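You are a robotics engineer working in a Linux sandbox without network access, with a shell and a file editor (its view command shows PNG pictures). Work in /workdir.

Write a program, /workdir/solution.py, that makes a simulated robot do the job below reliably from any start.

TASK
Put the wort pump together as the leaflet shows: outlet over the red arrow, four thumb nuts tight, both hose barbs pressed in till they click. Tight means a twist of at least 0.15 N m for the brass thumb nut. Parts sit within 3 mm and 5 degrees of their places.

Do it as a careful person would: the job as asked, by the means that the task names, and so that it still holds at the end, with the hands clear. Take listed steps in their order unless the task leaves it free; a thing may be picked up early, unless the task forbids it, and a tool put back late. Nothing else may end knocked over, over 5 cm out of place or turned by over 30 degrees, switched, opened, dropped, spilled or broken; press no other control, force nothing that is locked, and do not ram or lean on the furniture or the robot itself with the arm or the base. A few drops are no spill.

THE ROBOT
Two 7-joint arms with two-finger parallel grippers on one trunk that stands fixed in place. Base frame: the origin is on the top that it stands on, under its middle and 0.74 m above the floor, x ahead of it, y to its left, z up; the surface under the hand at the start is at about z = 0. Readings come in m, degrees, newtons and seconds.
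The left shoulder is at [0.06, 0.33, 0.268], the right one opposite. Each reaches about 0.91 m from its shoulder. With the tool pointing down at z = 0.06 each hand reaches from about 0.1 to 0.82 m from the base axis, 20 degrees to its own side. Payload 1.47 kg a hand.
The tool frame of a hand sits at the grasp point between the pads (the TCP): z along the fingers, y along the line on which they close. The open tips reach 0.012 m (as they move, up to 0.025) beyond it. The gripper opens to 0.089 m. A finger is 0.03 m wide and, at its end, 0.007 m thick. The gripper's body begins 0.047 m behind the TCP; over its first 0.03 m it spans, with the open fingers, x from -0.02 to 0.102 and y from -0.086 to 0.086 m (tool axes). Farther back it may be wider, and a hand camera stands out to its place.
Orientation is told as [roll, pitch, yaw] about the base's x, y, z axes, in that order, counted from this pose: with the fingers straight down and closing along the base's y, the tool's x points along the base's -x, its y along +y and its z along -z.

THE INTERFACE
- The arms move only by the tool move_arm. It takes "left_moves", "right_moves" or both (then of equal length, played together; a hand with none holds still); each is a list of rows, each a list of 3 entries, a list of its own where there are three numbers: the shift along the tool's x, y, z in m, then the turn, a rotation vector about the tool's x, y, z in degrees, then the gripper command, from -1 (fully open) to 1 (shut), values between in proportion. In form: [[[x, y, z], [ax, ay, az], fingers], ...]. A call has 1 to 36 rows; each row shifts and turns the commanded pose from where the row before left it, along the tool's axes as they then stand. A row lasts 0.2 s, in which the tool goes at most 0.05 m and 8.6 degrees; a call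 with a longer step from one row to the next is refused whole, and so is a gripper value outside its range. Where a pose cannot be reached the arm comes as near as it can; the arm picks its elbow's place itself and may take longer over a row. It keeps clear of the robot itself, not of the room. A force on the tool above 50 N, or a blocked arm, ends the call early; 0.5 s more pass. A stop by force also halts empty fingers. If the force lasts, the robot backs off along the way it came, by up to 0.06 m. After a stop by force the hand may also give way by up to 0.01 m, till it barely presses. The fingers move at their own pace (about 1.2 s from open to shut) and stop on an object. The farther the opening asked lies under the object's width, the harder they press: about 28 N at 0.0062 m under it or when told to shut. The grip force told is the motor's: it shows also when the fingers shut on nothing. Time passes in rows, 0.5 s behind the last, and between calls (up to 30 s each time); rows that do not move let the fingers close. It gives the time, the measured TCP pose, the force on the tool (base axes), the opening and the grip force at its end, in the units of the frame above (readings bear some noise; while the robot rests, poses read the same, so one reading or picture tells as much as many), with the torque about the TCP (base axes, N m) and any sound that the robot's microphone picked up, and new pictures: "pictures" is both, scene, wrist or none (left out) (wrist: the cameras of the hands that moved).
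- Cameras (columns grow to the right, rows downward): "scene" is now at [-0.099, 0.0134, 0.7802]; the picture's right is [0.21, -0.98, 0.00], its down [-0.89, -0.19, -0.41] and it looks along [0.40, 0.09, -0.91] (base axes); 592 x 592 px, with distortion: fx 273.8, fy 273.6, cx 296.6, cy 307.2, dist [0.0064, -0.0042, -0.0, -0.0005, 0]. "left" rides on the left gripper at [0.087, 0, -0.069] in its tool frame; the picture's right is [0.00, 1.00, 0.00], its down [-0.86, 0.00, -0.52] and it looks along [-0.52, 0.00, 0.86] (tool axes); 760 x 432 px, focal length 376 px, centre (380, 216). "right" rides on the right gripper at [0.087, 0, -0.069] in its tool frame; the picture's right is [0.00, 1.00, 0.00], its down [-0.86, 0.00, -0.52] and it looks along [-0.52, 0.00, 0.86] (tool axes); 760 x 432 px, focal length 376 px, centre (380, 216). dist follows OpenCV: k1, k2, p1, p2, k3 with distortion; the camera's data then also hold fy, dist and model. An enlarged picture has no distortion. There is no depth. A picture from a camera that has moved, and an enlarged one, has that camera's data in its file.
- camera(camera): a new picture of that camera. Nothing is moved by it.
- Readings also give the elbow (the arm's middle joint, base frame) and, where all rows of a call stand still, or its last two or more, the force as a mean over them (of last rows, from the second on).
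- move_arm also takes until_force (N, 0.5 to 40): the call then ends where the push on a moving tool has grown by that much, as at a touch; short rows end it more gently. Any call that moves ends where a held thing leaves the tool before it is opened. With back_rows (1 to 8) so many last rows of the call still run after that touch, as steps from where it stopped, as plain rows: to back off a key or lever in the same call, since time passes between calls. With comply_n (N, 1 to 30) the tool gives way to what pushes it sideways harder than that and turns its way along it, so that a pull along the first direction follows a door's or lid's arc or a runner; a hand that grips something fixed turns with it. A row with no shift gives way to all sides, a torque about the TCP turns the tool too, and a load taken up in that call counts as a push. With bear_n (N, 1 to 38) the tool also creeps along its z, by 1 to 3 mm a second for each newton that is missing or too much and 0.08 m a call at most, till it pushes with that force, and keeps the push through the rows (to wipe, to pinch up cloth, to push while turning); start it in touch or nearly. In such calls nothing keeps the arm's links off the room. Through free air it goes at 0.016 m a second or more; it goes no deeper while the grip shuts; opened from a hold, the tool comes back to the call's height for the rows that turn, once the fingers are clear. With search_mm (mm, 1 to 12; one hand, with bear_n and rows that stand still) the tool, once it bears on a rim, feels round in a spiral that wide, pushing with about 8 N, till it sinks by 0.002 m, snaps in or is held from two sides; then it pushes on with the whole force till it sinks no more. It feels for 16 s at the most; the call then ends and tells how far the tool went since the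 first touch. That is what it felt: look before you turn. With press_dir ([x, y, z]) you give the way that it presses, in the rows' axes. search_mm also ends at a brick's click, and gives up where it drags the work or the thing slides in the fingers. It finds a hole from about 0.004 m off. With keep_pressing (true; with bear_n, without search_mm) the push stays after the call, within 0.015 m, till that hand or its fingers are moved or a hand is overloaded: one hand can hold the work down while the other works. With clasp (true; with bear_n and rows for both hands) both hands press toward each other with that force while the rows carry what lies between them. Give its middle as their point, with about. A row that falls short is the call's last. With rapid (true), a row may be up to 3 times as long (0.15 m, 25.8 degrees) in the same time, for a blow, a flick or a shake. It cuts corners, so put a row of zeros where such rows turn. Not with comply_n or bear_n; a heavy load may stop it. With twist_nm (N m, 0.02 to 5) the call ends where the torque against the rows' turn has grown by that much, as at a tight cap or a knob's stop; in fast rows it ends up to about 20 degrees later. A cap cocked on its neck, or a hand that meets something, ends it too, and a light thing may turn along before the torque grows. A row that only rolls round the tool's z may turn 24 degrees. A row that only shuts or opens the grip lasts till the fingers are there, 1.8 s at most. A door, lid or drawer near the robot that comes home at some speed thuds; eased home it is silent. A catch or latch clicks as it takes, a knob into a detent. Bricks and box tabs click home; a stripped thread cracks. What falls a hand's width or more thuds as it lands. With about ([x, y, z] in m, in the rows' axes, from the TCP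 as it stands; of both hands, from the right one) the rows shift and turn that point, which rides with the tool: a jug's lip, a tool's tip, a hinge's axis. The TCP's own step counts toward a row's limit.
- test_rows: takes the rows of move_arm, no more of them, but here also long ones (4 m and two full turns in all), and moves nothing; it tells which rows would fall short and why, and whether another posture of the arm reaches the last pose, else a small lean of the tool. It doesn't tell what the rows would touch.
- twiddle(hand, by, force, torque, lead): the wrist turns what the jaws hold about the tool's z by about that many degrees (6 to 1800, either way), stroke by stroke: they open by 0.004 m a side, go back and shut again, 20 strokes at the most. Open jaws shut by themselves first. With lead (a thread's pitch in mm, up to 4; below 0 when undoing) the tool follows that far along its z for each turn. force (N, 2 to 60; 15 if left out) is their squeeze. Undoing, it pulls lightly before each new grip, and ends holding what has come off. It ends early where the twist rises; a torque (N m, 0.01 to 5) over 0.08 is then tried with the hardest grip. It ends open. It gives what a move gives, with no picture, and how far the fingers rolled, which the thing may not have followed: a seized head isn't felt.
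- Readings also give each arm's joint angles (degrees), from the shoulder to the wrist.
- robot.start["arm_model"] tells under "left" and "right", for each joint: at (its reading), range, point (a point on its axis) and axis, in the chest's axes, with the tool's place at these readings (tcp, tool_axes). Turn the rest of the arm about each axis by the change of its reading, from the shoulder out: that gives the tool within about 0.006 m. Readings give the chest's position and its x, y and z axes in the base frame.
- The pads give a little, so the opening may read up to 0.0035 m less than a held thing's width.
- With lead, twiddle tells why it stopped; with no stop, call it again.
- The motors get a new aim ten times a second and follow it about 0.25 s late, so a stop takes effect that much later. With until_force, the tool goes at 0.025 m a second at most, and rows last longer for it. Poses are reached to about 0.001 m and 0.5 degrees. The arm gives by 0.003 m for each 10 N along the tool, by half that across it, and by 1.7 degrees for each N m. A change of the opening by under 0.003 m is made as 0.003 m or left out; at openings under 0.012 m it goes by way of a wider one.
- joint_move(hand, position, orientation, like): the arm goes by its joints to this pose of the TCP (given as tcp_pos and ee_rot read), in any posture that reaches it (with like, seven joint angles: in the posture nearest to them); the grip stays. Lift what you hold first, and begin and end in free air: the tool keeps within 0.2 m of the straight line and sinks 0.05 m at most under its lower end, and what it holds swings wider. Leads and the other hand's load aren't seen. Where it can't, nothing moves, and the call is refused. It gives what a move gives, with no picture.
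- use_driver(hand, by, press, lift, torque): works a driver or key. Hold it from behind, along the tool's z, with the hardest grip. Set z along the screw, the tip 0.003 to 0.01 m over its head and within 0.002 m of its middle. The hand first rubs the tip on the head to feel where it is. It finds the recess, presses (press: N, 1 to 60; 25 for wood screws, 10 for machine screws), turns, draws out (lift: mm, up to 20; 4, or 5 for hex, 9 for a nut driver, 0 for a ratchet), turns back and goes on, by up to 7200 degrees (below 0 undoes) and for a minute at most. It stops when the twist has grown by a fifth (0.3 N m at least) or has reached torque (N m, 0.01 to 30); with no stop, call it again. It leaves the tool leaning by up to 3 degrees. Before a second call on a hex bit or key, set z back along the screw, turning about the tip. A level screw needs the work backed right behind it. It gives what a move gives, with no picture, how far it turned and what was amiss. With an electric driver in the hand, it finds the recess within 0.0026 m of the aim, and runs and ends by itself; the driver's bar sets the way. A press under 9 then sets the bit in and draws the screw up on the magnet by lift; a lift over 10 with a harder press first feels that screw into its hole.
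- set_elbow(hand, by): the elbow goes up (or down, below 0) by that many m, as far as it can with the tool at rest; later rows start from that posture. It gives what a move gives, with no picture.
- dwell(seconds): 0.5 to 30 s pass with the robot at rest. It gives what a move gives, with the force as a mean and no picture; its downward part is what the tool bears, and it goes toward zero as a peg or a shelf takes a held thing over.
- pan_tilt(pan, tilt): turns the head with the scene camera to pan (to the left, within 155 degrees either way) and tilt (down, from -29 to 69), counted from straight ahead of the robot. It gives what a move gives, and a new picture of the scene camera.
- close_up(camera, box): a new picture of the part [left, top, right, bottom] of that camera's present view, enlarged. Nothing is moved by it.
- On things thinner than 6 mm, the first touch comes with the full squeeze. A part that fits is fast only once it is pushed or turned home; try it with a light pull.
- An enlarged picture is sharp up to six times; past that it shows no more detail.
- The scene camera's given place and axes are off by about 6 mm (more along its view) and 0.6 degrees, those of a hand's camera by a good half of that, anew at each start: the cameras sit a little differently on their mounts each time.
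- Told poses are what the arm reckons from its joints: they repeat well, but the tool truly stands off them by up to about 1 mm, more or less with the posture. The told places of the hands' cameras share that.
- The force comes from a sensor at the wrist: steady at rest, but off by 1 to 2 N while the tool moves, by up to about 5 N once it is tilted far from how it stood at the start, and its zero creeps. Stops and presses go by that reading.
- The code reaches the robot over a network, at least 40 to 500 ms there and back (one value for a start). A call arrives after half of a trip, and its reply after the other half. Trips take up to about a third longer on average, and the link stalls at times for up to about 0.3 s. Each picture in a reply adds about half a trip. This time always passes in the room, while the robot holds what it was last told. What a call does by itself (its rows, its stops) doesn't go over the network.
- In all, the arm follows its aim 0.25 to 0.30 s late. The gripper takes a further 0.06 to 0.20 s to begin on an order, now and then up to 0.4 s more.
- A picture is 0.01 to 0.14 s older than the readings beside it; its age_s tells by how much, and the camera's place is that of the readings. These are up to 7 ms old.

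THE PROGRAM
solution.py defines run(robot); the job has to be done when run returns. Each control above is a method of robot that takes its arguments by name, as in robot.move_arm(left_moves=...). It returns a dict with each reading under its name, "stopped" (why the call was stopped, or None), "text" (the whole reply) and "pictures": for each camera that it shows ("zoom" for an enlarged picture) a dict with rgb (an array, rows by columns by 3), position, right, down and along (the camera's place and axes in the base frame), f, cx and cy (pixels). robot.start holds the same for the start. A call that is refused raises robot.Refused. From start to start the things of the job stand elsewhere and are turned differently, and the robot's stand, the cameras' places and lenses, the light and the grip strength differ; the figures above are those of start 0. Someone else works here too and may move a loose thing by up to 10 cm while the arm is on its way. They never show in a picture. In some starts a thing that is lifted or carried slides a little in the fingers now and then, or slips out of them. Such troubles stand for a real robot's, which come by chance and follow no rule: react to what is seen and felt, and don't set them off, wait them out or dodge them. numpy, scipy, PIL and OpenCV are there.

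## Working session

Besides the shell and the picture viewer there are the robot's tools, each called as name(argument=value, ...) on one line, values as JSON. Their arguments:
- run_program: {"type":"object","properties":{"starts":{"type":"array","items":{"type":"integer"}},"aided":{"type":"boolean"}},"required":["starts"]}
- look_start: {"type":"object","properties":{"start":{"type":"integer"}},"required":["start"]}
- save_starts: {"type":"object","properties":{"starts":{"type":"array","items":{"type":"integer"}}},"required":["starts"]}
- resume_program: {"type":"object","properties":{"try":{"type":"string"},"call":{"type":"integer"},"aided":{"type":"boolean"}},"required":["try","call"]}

Start 0 reads:
clock: 0.0
left_tcp_pos: [0.372, 0.2758, 0.3401]
left_ee_rot: [0.1, -0.1, -0.1]
left_wrist_force: [0.0, 0.0, 0.0]
left_wrist_torque: [0.0, 0.0, 0.0]
left_width: 0.0889
left_finger_force: 0.0
left_joint angles: [32.8, -33.2, -16.5, 127.2, -9.1, 84.9, -160.4]
left_elbow: [-0.0309, 0.4068, 0.541]
right_tcp_pos: [0.3162, -0.0518, 0.3722]
right_ee_rot: [0.0, 0.0, 0.0]
right_wrist_force: [0.0, 0.0, 0.0]
right_wrist_torque: [0.0, 0.0, 0.0]
right_width: 0.0889
right_finger_force: 0.0
right_joint angles: [42.2, -18.8, 4.2, 112.1, 1.4, 86.6, -133.9]
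right_elbow: [0.0239, -0.3569, 0.5621]
chest position: [0.0, -0.0002, 0.2681]
chest axes: [[1.0, 0.0, 0.0], [0.0, 1.0, 0.0], [0.0, 0.0, 1.0]]
head pan, tilt: [12.4, 65.5]
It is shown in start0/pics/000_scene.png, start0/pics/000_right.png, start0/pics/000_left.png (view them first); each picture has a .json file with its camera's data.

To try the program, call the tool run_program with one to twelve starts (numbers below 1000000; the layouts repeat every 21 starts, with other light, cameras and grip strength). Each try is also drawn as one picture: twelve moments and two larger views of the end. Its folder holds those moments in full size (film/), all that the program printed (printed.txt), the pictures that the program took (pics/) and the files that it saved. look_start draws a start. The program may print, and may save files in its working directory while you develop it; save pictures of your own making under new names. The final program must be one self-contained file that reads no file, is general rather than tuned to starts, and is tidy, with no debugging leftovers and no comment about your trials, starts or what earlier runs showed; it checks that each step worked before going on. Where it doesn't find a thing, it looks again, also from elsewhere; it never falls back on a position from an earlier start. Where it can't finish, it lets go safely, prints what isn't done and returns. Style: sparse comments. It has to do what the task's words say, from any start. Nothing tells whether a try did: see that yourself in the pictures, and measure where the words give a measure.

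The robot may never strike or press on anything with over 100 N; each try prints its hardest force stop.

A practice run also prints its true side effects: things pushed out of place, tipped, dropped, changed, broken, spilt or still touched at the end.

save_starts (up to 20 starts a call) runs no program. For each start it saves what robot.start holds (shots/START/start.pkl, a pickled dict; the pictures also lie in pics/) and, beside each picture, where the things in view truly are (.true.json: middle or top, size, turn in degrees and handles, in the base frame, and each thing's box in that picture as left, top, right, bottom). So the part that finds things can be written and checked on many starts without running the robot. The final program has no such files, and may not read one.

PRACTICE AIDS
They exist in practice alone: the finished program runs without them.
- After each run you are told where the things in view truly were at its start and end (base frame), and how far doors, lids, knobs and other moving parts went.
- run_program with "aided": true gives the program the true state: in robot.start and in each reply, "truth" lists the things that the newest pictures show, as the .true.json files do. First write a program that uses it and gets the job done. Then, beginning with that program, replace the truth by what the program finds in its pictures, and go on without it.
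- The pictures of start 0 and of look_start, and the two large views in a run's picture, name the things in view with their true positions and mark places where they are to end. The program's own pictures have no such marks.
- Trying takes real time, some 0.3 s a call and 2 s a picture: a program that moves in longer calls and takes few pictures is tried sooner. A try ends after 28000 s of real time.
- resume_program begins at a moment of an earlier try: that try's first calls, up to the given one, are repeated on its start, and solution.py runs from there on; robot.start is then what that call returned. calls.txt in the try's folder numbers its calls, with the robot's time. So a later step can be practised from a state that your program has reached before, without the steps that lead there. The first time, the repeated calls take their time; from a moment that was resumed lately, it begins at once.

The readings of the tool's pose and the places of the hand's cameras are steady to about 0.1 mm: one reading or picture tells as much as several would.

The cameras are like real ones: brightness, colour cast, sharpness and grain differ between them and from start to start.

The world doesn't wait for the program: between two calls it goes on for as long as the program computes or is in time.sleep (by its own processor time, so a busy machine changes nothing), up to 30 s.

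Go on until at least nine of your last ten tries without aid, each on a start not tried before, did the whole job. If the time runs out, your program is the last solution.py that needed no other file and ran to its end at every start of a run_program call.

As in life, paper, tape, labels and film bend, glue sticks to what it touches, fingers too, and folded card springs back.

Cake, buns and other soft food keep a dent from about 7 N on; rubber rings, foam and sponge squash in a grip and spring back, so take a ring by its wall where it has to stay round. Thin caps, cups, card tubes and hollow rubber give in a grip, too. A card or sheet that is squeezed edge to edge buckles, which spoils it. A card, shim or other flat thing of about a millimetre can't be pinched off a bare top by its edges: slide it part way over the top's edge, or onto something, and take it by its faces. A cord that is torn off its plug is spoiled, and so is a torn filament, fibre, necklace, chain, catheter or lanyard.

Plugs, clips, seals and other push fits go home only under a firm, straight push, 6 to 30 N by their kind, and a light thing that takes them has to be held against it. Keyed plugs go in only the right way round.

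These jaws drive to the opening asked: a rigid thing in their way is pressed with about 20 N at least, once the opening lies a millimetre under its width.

```bash
cd /workdir; ls -laR . | head -50; cat start0/pics/*.json; nproc; free -g; python3 -c "import cv2, scipy, numpy; print(cv2.__version__, scipy.__version__, numpy.__version__)"
```

```text
.:
total 16
drwxr-xr-x  4 agent agent 4096 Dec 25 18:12 .
drwxr-xr-x 22 root  root  4096 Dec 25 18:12 ..
drwxr-xr-x  2 agent agent 4096 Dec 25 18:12 pics
drwxr-xr-x  3 agent agent 4096 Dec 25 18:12 start0

./pics:
total 8
drwxr-xr-x 2 agent agent 4096 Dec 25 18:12 .
drwxr-xr-x 4 agent agent 4096 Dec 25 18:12 ..

./start0:
total 12
drwxr-xr-x 3 agent agent 4096 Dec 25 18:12 .
drwxr-xr-x 4 agent agent 4096 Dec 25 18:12 ..
drwxr-xr-x 2 agent agent 4096 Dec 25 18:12 pics

./start0/pics:
total 1348
drwxr-xr-x 2 agent agent   4096 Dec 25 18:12 .
drwxr-xr-x 3 agent agent   4096 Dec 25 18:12 ..
-rw-r--r-- 1 agent agent    191 Jan  1  1970 000_left.json
-rw-r--r-- 1 agent agent 438643 Jan  1  1970 000_left.png
-rw-r--r-- 1 agent agent    197 Jan  1  1970 000_right.json
-rw-r--r-- 1 agent agent 427037 Jan  1  1970 000_right.png
-rw-r--r-- 1 agent agent    274 Jan  1  1970 000_scene.json
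-rw-r--r-- 1 agent agent 485662 Jan  1  1970 000_scene.png
{"position": [0.2852, 0.2755, 0.4089], "right": [0.002, 1.0, 0.0012], "down": [0.8545, -0.0024, 0.5194], "along": [0.5194, 0.0, -0.8545], "f": 376.2, "cx": 380.0, "cy": 216.0, "age_s": 0.123}{"position": [0.2293, -0.0518, 0.4416], "right": [0.001, 1.0, -0.0003], "down": [0.8552, -0.0008, 0.5183], "along": [0.5183, -0.0007, -0.8552], "f": 376.2, "cx": 380.0, "cy": 216.0, "age_s": 0.121}{"position": [-0.099, 0.0134, 0.7802], "right": [0.2142, -0.9768, 0.0], "down": [-0.889, -0.1949, -0.4143], "along": [0.4047, 0.0887, -0.9101], "f": 273.8, "cx": 296.6, "cy": 307.2, "fy": 273.6, "dist": [0.0064, -0.0042, -0.0, -0.0005, 0], "model": "radial", "age_s": 0.096}2
               total        used        free      shared  buff/cache   available
Mem:               3           0           3           0           0           3
Swap:              0           0           0
4.12.0 1.16.1 2.3.5
```

View /workdir/start0/pics/000_scene.png

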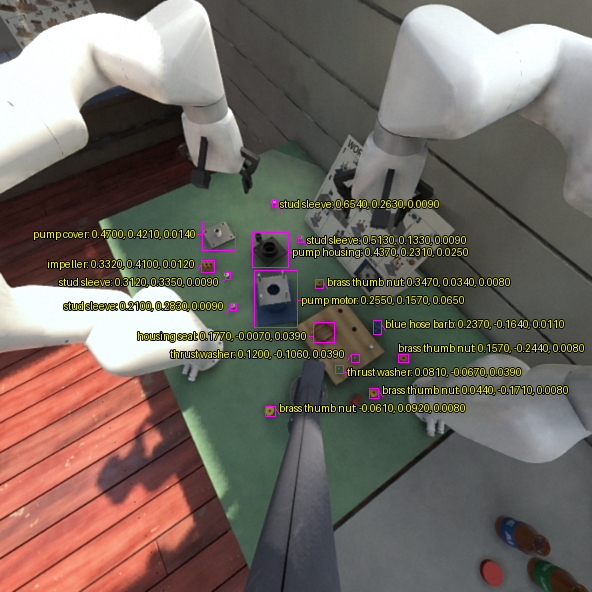

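View /workdir/start0/pics/000_right.png

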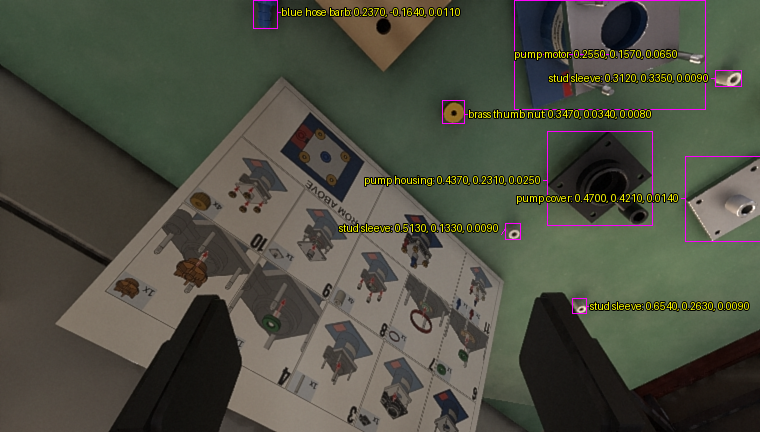

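View /workdir/start0/pics/000_left.png

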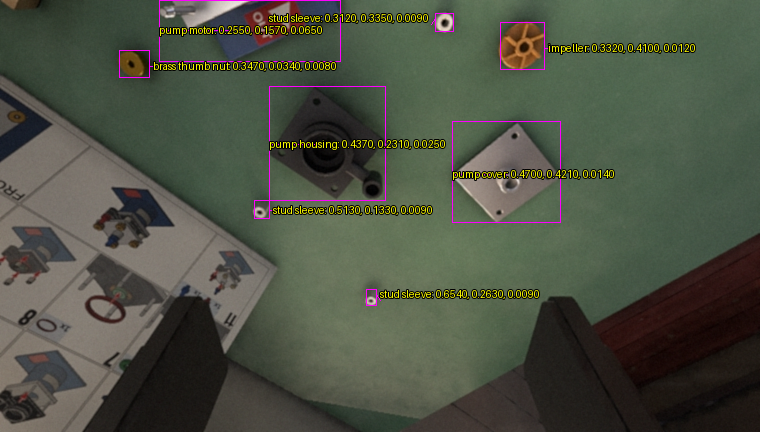

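save_starts(starts=[0,1,2,3,4,5,6,7,8,9,10,11,12,13,14,15,16,17,18,19])

```text
shots/0: start.pkl, pics/000_scene.true.json, pics/000_right.true.json, pics/000_left.true.json
shots/1: start.pkl, pics/000_scene.true.json, pics/000_right.true.json, pics/000_left.true.json
shots/2: start.pkl, pics/000_scene.true.json, pics/000_right.true.json, pics/000_left.true.json
shots/3: start.pkl, pics/000_scene.true.json, pics/000_right.true.json, pics/000_left.true.json
shots/4: start.pkl, pics/000_scene.true.json, pics/000_right.true.json, pics/000_left.true.json
shots/5: start.pkl, pics/000_scene.true.json, pics/000_right.true.json, pics/000_left.true.json
shots/6: start.pkl, pics/000_scene.true.json, pics/000_right.true.json, pics/000_left.true.json
shots/7: start.pkl, pics/000_scene.true.json, pics/000_right.true.json, pics/000_left.true.json
shots/8: start.pkl, pics/000_scene.true.json, pics/000_right.true.json, pics/000_left.true.json
shots/9: start.pkl, pics/000_scene.true.json, pics/000_right.true.json, pics/000_left.true.json
shots/10: start.pkl, pics/000_scene.true.json, pics/000_right.true.json, pics/000_left.true.json
shots/11: start.pkl, pics/000_scene.true.json, pics/000_right.true.json, pics/000_left.true.json
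shots/12: start.pkl, pics/000_scene.true.json, pics/000_right.true.json, pics/000_left.true.json
shots/13: start.pkl, pics/000_scene.true.json, pics/000_right.true.json, pics/000_left.true.json
shots/14: start.pkl, pics/000_scene.true.json, pics/000_right.true.json, pics/000_left.true.json
shots/15: start.pkl, pics/000_scene.true.json, pics/000_right.true.json, pics/000_left.true.json
shots/16: start.pkl, pics/000_scene.true.json, pics/000_right.true.json, pics/000_left.true.json
shots/17: start.pkl, pics/000_scene.true.json, pics/000_right.true.json, pics/000_left.true.json
shots/18: start.pkl, pics/000_scene.true.json, pics/000_right.true.json, pics/000_left.true.json
shots/19: start.pkl, pics/000_scene.true.json, pics/000_right.true.json, pics/000_left.true.json
```

```bash
cd /workdir; ls shots shots/0 shots/0/pics; cat shots/0/pics/*scene.true.json
```

```text
shots:
0
1
10
11
12
13
14
15
16
17
18
19
2
3
4
5
6
7
8
9

shots/0:
pics
start.pkl

shots/0/pics:
000_left.json
000_left.png
000_left.true.json
000_right.json
000_right.png
000_right.true.json
000_scene.json
000_scene.png
000_scene.true.json
{"time_s": 0.0, "things": [{"name": "pump motor", "centre": [0.255, 0.157, 0.065], "size": [0.15, 0.12, 0.13], "yaw": 21.0, "tilt": 0, "foot_top_z": [0.0, 0.13], "box": [254, 270, 297, 327]}, {"name": "pump housing", "centre": [0.437, 0.231, 0.025], "size": [0.117, 0.088, 0.05], "yaw": 52.0, "tilt": 0, "foot_top_z": [0.0, 0.05], "box": [252, 232, 288, 267]}, {"name": "thrust washer", "centre": [0.12, -0.106, 0.039], "size": [0.022, 0.022, 0.005], "yaw": -135.0, "tilt": 0, "foot_top_z": [0.036, 0.041], "box": [351, 354, 359, 362]}, {"name": "impeller", "centre": [0.332, 0.41, 0.012], "size": [0.04, 0.04, 0.023], "yaw": -127.0, "tilt": 0, "foot_top_z": [0.0, 0.023], "box":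 [201, 260, 214, 272]}, {"name": "thrust washer", "centre": [0.081, -0.067, 0.039], "size": [0.022, 0.022, 0.005], "yaw": -135.0, "tilt": 0, "foot_top_z": [0.036, 0.041], "box": [335, 365, 343, 373]}, {"name": "housing seal", "centre": [0.177, -0.007, 0.039], "size": [0.058, 0.058, 0.006], "yaw": -135.0, "tilt": 0, "foot_top_z": [0.036, 0.042], "box": [313, 322, 334, 342]}, {"name": "pump cover", "centre": [0.47, 0.421, 0.014], "size": [0.088, 0.088, 0.028], "yaw": -136.0, "tilt": 0, "foot_top_z": [0.0, 0.028], "box": [202, 221, 235, 250]}, {"name": "stud sleeve", "centre": [0.513, 0.133, 0.009], "size": [0.014, 0.014, 0.018], "yaw": -30.0, "tilt": 0, "foot_top_z": [0.0, 0.018], "box": [298, 235, 303, 242]}, {"name": "stud sleeve", "centre": [0.312, 0.335, 0.009], "size": [0.014, 0.014, 0.018], "yaw": 160.0, "tilt": 0, "foot_top_z": [0.0, 0.018], "box": [225, 272, 230, 279]}, {"name": "stud sleeve", "centre": [0.21, 0.283, 0.009], "size": [0.014, 0.014, 0.018], "yaw": 180.0, "tilt": 0, "foot_top_z": [0.0, 0.018], "box": [230, 303, 236, 310]}, {"name": "stud sleeve", "centre": [0.654, 0.263, 0.009], "size": [0.014, 0.014, 0.018], "yaw": -67.0, "tilt": 0, "foot_top_z": [0.0, 0.018], "box": [272, 200, 276, 206]}, {"name": "brass thumb nut", "centre": [0.044, -0.171, 0.008], "size": [0.023, 0.023, 0.016], "yaw": 159.0, "tilt": 0, "foot_top_z": [0.0, 0.016], "box": [369, 388, 378, 398]}, {"name": "brass thumb nut", "centre": [0.347, 0.034, 0.008], "size": [0.023, 0.023, 0.016], "yaw": 60.0, "tilt": 0, "foot_top_z": [0.0, 0.016], "box": [315, 279, 323, 288]}, {"name": "brass thumb nut", "centre": [0.157, -0.244, 0.008], "size": [0.023, 0.023, 0.016], "yaw": -118.0, "tilt": 0, "foot_top_z": [0.0, 0.016], "box": [398, 354, 408, 362]}, {"name": "brass thumb nut", "centre": [-0.061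, 0.092, 0.008], "size": [0.023, 0.023, 0.016], "yaw": -137.0, "tilt": 0, "foot_top_z": [0.0, 0.016], "box": [265, 406, 275, 416]}, {"name": "blue hose barb", "centre": [0.237, -0.164, 0.011], "size": [0.022, 0.022, 0.045], "yaw": -10.0, "tilt": 90, "foot_top_z": [0.0, 0.022], "box": [373, 320, 381, 334]}]}
```

```bash
cd /workdir; cat > solution.py <<'E'
import numpy as np, pickle
from PIL import Image
def run(robot):
    s=robot.start
    print({k:(v if k not in('pictures',) else None) for k,v in s.items()})
    r=robot.joint_move(hand='right',position=[0.45,-0.12,0.25],orientation=[0,0,0])
    print(r['text'])
    r=robot.camera(camera='right')
    print(r['text'])
    for b in ([0,0,380,216],[380,0,760,216],[0,216,380,432],[380,216,760,432]):
        r=robot.close_up(camera='right',box=b)
        print(r['text'], r['pictures']['zoom']['rgb'].shape)
    r=robot.joint_move(hand='right',position=[0.3,-0.45,0.3],orientation=[0,0,0])
    r=robot.joint_move(hand='left',position=[0.3,0.55,0.3],orientation=[0,0,0])
    r=robot.pan_tilt(pan=0,tilt=55)
    print(r['text'])
    r=robot.close_up(camera='scene',box=[250,200,450,400])
    print(r['text'], r['pictures']['zoom']['rgb'].shape)
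E
python3 - <<'E'
import pickle
s=pickle.load(open('/workdir/shots/0/start.pkl','rb'))
for k,v in s.items():
    if k!='pictures': print(k,v)
for k,v in s['pictures'].items(): print(k,{a:b for a,b in v.items() if a!='rgb'})
from PIL import Image
W=Image.new('RGB',(592*3,592*2))
for j in range(4):
    W=Image.new('RGB',(592*3,592*2))
    for i in range(6):
        n=j*6+i
        if n<20: W.paste(Image.open(f'/workdir/shots/{n}/pics/000_scene.png'),(592*(i%3),592*(i//3)))
    W.save(f'/workdir/pics/m{j}.png')
E
```

```text
stopped None
text clock: 0.0
left_tcp_pos: [0.372, 0.2758, 0.3401]
left_ee_rot: [0.1, -0.1, -0.1]
left_wrist_force: [0.0, 0.0, 0.0]
left_wrist_torque: [0.0, 0.0, 0.0]
left_width: 0.0889
left_finger_force: 0.0
left_joint angles: [32.8, -33.2, -16.5, 127.2, -9.1, 84.9, -160.4]
left_elbow: [-0.0309, 0.4068, 0.541]
right_tcp_pos: [0.3162, -0.0518, 0.3722]
right_ee_rot: [0.0, 0.0, 0.0]
right_wrist_force: [0.0, 0.0, 0.0]
right_wrist_torque: [0.0, 0.0, 0.0]
right_width: 0.0889
right_finger_force: 0.0
right_joint angles: [42.2, -18.8, 4.2, 112.1, 1.4, 86.6, -133.9]
right_elbow: [0.0239, -0.3569, 0.5621]
chest position: [0.0, -0.0002, 0.2681]
chest axes: [[1.0, 0.0, 0.0], [0.0, 1.0, 0.0], [0.0, 0.0, 1.0]]
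head pan, tilt: [12.4, 65.5]
clock 0.0
left_tcp_pos [0.372, 0.2758, 0.3401]
left_ee_rot [0.1, -0.1, -0.1]
left_wrist_force [0.0, 0.0, 0.0]
left_wrist_torque [0.0, 0.0, 0.0]
left_width 0.0889
left_finger_force 0.0
left_joint angles [32.8, -33.2, -16.5, 127.2, -9.1, 84.9, -160.4]
left_elbow [-0.0309, 0.4068, 0.541]
right_tcp_pos [0.3162, -0.0518, 0.3722]
right_ee_rot [0.0, 0.0, 0.0]
right_wrist_force [0.0, 0.0, 0.0]
right_wrist_torque [0.0, 0.0, 0.0]
right_width 0.0889
right_finger_force 0.0
right_joint angles [42.2, -18.8, 4.2, 112.1, 1.4, 86.6, -133.9]
right_elbow [0.0239, -0.3569, 0.5621]
chest position [0.0, -0.0002, 0.2681]
chest axes [[1.0, 0.0, 0.0], [0.0, 1.0, 0.0], [0.0, 0.0, 1.0]]
head pan, tilt [12.4, 65.5]
arm_model {'left': {'at': [32.75, -33.21, -16.47, 127.22, -9.07, 84.94, -160.4], 'range': [[-175.0, 175.0], [-116.0, 118.0], [-175.0, 175.0], [-3.0, 181.0], [-175.0, 175.0], [-95.0, 178.0], [-175.0, 175.0]], 'point': [[0.06, 0.33, 0.0], [0.06, 0.33, 0.0], [-0.075, 0.4168, 0.2452], [-0.0315, 0.4066, 0.2728], [0.3002, 0.3009, 0.3189], [0.3002, 0.3009, 0.3189], [0.3719, 0.2755, 0.222]], 'axis': [[0.0, 0.0, -1.0], [0.541, 0.841, 0.0], [0.4607, -0.2963, -0.8367], [0.3194, 0.9348, -0.1553], [-0.9381, 0.3351, 0.0878], [0.3365, 0.9417, 0.0018], [-0.001, -0.0015, 1.0]], 'slides': [False, False, False, False, False, False, False], 'tcp': [0.372, 0.2757, 0.0722], 'tool_axes': [[-1.0, 0.0012, -0.001], [0.0012, 1.0, 0.0015], [0.001, 0.0015, -1.0]]}, 'right': {'at': [42.16, -18.75, 4.19, 112.14, 1.37, 86.57, -133.94], 'range': [[-175.0, 175.0], [-116.0, 118.0], [-175.0, 175.0], [-3.0, 181.0], [-175.0, 175.0], [-95.0, 178.0], [-175.0, 175.0]], 'point': [[0.06, -0.33, 0.0], [0.06, -0.33, 0.0], [-0.0098, -0.3932, 0.2775], [0.0244, -0.3571, 0.2943], [0.2635, -0.1063, 0.3511],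 [0.2635, -0.1063, 0.3511], [0.3162, -0.0516, 0.2541]], 'axis': [[0.0, 0.0, 1.0], [-0.6712, 0.7413, 0.0], [-0.2383, -0.2158, 0.9469], [-0.7207, 0.6928, -0.0235], [0.6928, 0.7187, -0.0599], [-0.7199, 0.694, 0.0004], [-0.0004, 0.0001, -1.0]], 'slides': [False, False, False, False, False, False, False], 'tcp': [0.3162, -0.0516, 0.1043], 'tool_axes': [[-1.0, 0.0002, 0.0004], [0.0002, 1.0, 0.0001], [-0.0004, 0.0001, -1.0]]}}
scene {'position': array([-0.099 ,  0.0134,  0.7802]), 'right': array([ 0.2142, -0.9768,  0.    ]), 'down': array([-0.889 , -0.1949, -0.4143]), 'along': array([ 0.4047,  0.0887, -0.9101]), 'f': 273.8, 'cx': 296.6, 'cy': 307.2, 'fy': 273.6, 'dist': array([ 0.0064, -0.0042, -0.    , -0.0005,  0.    ]), 'model': 'radial', 'age_s': 0.096}
right {'position': array([ 0.2293, -0.0518,  0.4416]), 'right': array([ 1.e-03,  1.e+00, -3.e-04]), 'down': array([ 8.552e-01, -8.000e-04,  5.183e-01]), 'along': array([ 5.183e-01, -7.000e-04, -8.552e-01]), 'f': 376.2, 'cx': 380.0, 'cy': 216.0, 'age_s': 0.121}
left {'position': array([0.2852, 0.2755, 0.4089]), 'right': array([0.002 , 1.    , 0.0012]), 'down': array([ 0.8545, -0.0024,  0.5194]), 'along': array([ 0.5194,  0.    , -0.8545]), 'f': 376.2, 'cx': 380.0, 'cy': 216.0, 'age_s': 0.123}
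```

run_program(starts=[0], aided=true)

```text
start 0: the program ran to its end; ended at 15 s after 10 calls; force stops 1, the hardest at 50 N; side effects: none; picture: runs/002_start0/film.png
truly, at the start (base frame, m): pump motor middle [0.255, 0.157, 0.065], turned 21.0 degrees; pump housing middle [0.437, 0.231, 0.025], turned 52.0 degrees; thrust washer middle [0.12, -0.106, 0.039], turned -135.0 degrees; impeller middle [0.332, 0.41, 0.012], turned -127.0 degrees; thrust washer middle [0.081, -0.067, 0.039], turned -135.0 degrees; housing seal middle [0.177, -0.007, 0.039], turned -135.0 degrees; pump cover middle [0.47, 0.421, 0.014], turned -136.0 degrees; stud sleeve middle [0.513, 0.133, 0.009], turned -30.0 degrees; stud sleeve middle [0.312, 0.335, 0.009], turned 160.0 degrees; stud sleeve middle [0.21, 0.283, 0.009], turned 180.0 degrees; stud sleeve middle [0.654, 0.263, 0.009], turned -67.0 degrees; brass thumb nut middle [0.044, -0.171, 0.008], turned 159.0 degrees; brass thumb nut middle [0.347, 0.034, 0.008], turned 60.0 degrees; brass thumb nut middle [0.157, -0.244, 0.008], turned -118.0 degrees; brass thumb nut middle [-0.061, 0.092, 0.008], turned -137.0 degrees; blue hose barb middle [0.237, -0.164, 0.011], turned -10.0 degrees
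truly, at the end (base frame, m): pump motor middle [0.255, 0.157, 0.065], turned 21.0 degrees; pump housing middle [0.437, 0.231, 0.025], turned 52.0 degrees; ceramic shaft middle [0.159, -0.145, 0.028], turned -135.0 degrees; thrust washer middle [0.12, -0.106, 0.039], turned -135.0 degrees; impeller middle [0.332, 0.41, 0.012], turned -127.0 degrees; thrust washer middle [0.081, -0.067, 0.039], turned -135.0 degrees; housing seal middle [0.177, -0.007, 0.039], turned -135.0 degrees; pump cover middle [0.47, 0.421, 0.014], turned -136.0 degrees; stud sleeve middle [0.513, 0.133, 0.009], turned -30.0 degrees; stud sleeve middle [0.312, 0.335, 0.009], turned 160.0 degrees; stud sleeve middle [0.21, 0.283, 0.009], turned 180.0 degrees; stud sleeve middle [0.654, 0.263, 0.009], turned -67.0 degrees; brass thumb nut middle [0.044, -0.171, 0.008], turned 159.0 degrees; brass thumb nut middle [0.347, 0.034, 0.008], turned 60.0 degrees; brass thumb nut middle [0.157, -0.244, 0.008], turned -118.0 degrees; brass thumb nut middle [-0.061, 0.092, 0.008], turned -137.0 degrees
 -133.94], 'range': [[-175.0, 175.0], [-116.0, 118.0], [-175.0, 175.0], [-3.0, 181.0], [-175.0, 175.0], [-95.0, 178.0], [-175.0, 175.0]], 'point': [[0.06, -0.33, 0.0], [0.06, -0.33, 0.0], [-0.0098, -0.3932, 0.2775], [0.0244, -0.3571, 0.2943], [0.2635, -0.1063, 0.3511], [0.2635, -0.1063, 0.3511], [0.3162, -0.0516, 0.2541]], 'axis': [[0.0, 0.0, 1.0], [-0.6712, 0.7413, 0.0], [-0.2383, -0.2158, 0.9469], [-0.7207, 0.6928, -0.0235], [0.6928, 0.7187, -0.0599], [-0.7199, 0.694, 0.0004], [-0.0004, 0.0001, -1.0]], 'slides': [False, False, False, False, False, False, False], 'tcp': [0.3162, -0.0516, 0.1043], 'tool_axes': [[-1.0, 0.0002, 0.0004], [0.0002, 1.0, 0.0001], [-0.0004, 0.0001, -1.0]]}}}
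clock: 1.4
left_tcp_pos: [0.3721, 0.2758, 0.3401]
left_ee_rot: [0.1, -0.1, -0.1]
left_wrist_force: [0.2, 0.2, -0.1]
left_wrist_torque: [-0.02, 0.03, 0.0]
left_width: 0.0889
left_finger_force: 0.0
left_joint angles: [32.7, -33.2, -16.5, 127.2, -9.1, 84.9, -160.4]
left_elbow: [-0.0309, 0.4068, 0.541]
right_tcp_pos: [0.4501, -0.1207, 0.2497]
right_ee_rot: [0.2, 0.4, -0.1]
right_wrist_force: [0.8, -0.7, 0.4]
right_wrist_torque: [0.08, 0.08, -0.01]
right_width: 0.0889
right_finger_force: 0.0
right_joint angles: [43.0, -5.8, -14.4, 119.6, -1.2, 66.3, -150.8]
right_elbow: [0.0841, -0.3249, 0.5651]
chest position: [0.0, -0.0002, 0.2681]
chest axes: [[1.0, 0.0, 0.0], [0.0, 1.0, 0.0], [0.0, 0.0, 1.0]]
head pan, tilt: [12.4, 65.5]
taken
2.00 times; it has an f, cx and cy of its own (432, 760, 3)
2.00 times; it has an f, cx and cy of its own (432, 760, 3)
2.00 times; it has an f, cx and cy of its own (432, 760, 3)
2.00 times; it has an f, cx and cy of its own (432, 760, 3)
clock: 14.4
left_tcp_pos: [0.3001, 0.5496, 0.2999]
left_ee_rot: [0.0, 0.1, -0.1]
left_wrist_force: [0.2, -0.2, 0.3]
left_wrist_torque: [0.03, 0.03, 0.01]
left_width: 0.0889
left_finger_force: 0.0
left_joint angles: [-132.2, -71.2, 48.6, 127.7, 48.0, 107.3, 86.2]
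left_elbow: [0.2678, 0.1589, 0.395]
right_tcp_pos: [0.3962, -0.2958, 0.3278]
right_ee_rot: [-1.9, -3.3, -0.2]
right_wrist_force: [0.3, 0.2, 0.2]
right_wrist_torque: [-0.03, 0.03, -0.01]
right_width: 0.0889
right_finger_force: 0.0
right_joint angles: [43.1, -34.6, -26.2, 128.6, -17.7, 81.0, -156.6]
right_elbow: [-0.017, -0.4339, 0.5359]
chest position: [0.0, -0.0002, 0.2681]
chest axes: [[1.0, 0.0, 0.0], [0.0, 1.0, 0.0], [0.0, 0.0, 1.0]]
head pan, tilt: [-0.1, 55.1]
stops so far: 1, the hardest at 50 N
2.96 times; it has an f, cx and cy of its own (592, 592, 3)
```

View /workdir/runs/002_start0/film.png

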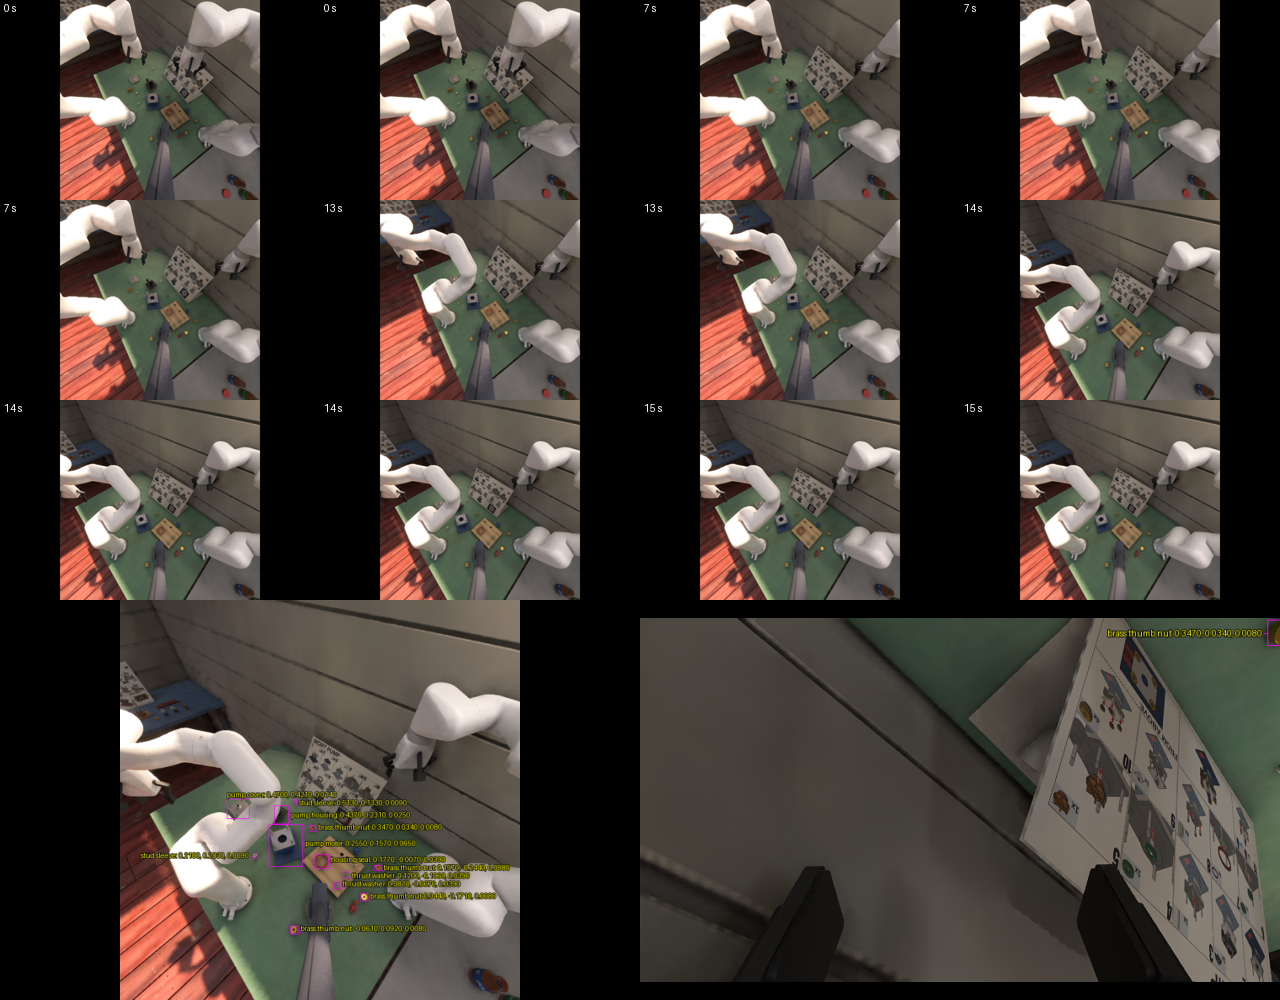

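```bash
cd /workdir; ls -R runs/002_start0; cat runs/002_start0/calls.txt; cat runs/002_start0/printed.txt | cut -c1-300 | head -5
```

```text
runs/002_start0:
calls.txt
film
film.png
pics
printed.txt
solution.py

runs/002_start0/film:
00_0s.png
01_0s.png
02_7s.png
03_7s.png
04_7s.png
05_13s.png
06_13s.png
07_14s.png
08_14s.png
09_14s.png
10_15s.png
11_15s.png

runs/002_start0/pics:
000_left.json
000_left.png
000_right.json
000_right.png
000_scene.json
000_scene.png
002_right.json
002_right.png
003_zoom.json
003_zoom.png
004_zoom.json
004_zoom.png
005_zoom.json
005_zoom.png
006_zoom.json
006_zoom.png
011_scene.json
011_scene.png
012_zoom.json
012_zoom.png
1 1.4 s joint_move
2 1.8 s camera
3 2.5 s close_up
4 3.2 s close_up
5 3.9 s close_up
6 4.7 s close_up
7 6.8 s joint_move
8 12.8 s joint_move
9 14.4 s pan_tilt
10 15.0 s close_up
{'stopped': None, 'text': 'clock: 0.0\nleft_tcp_pos: [0.372, 0.2758, 0.3401]\nleft_ee_rot: [0.1, -0.1, -0.1]\nleft_wrist_force: [0.0, 0.0, 0.0]\nleft_wrist_torque: [0.0, 0.0, 0.0]\nleft_width: 0.0889\nleft_finger_force: 0.0\nleft_joint angles: [32.8, -33.2, -16.5, 127.2, -9.1, 84.9, -160.4]\nleft_el
clock: 1.4
left_tcp_pos: [0.3721, 0.2758, 0.3401]
left_ee_rot: [0.1, -0.1, -0.1]
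left_wrist_force: [0.2, 0.2, -0.1]
```

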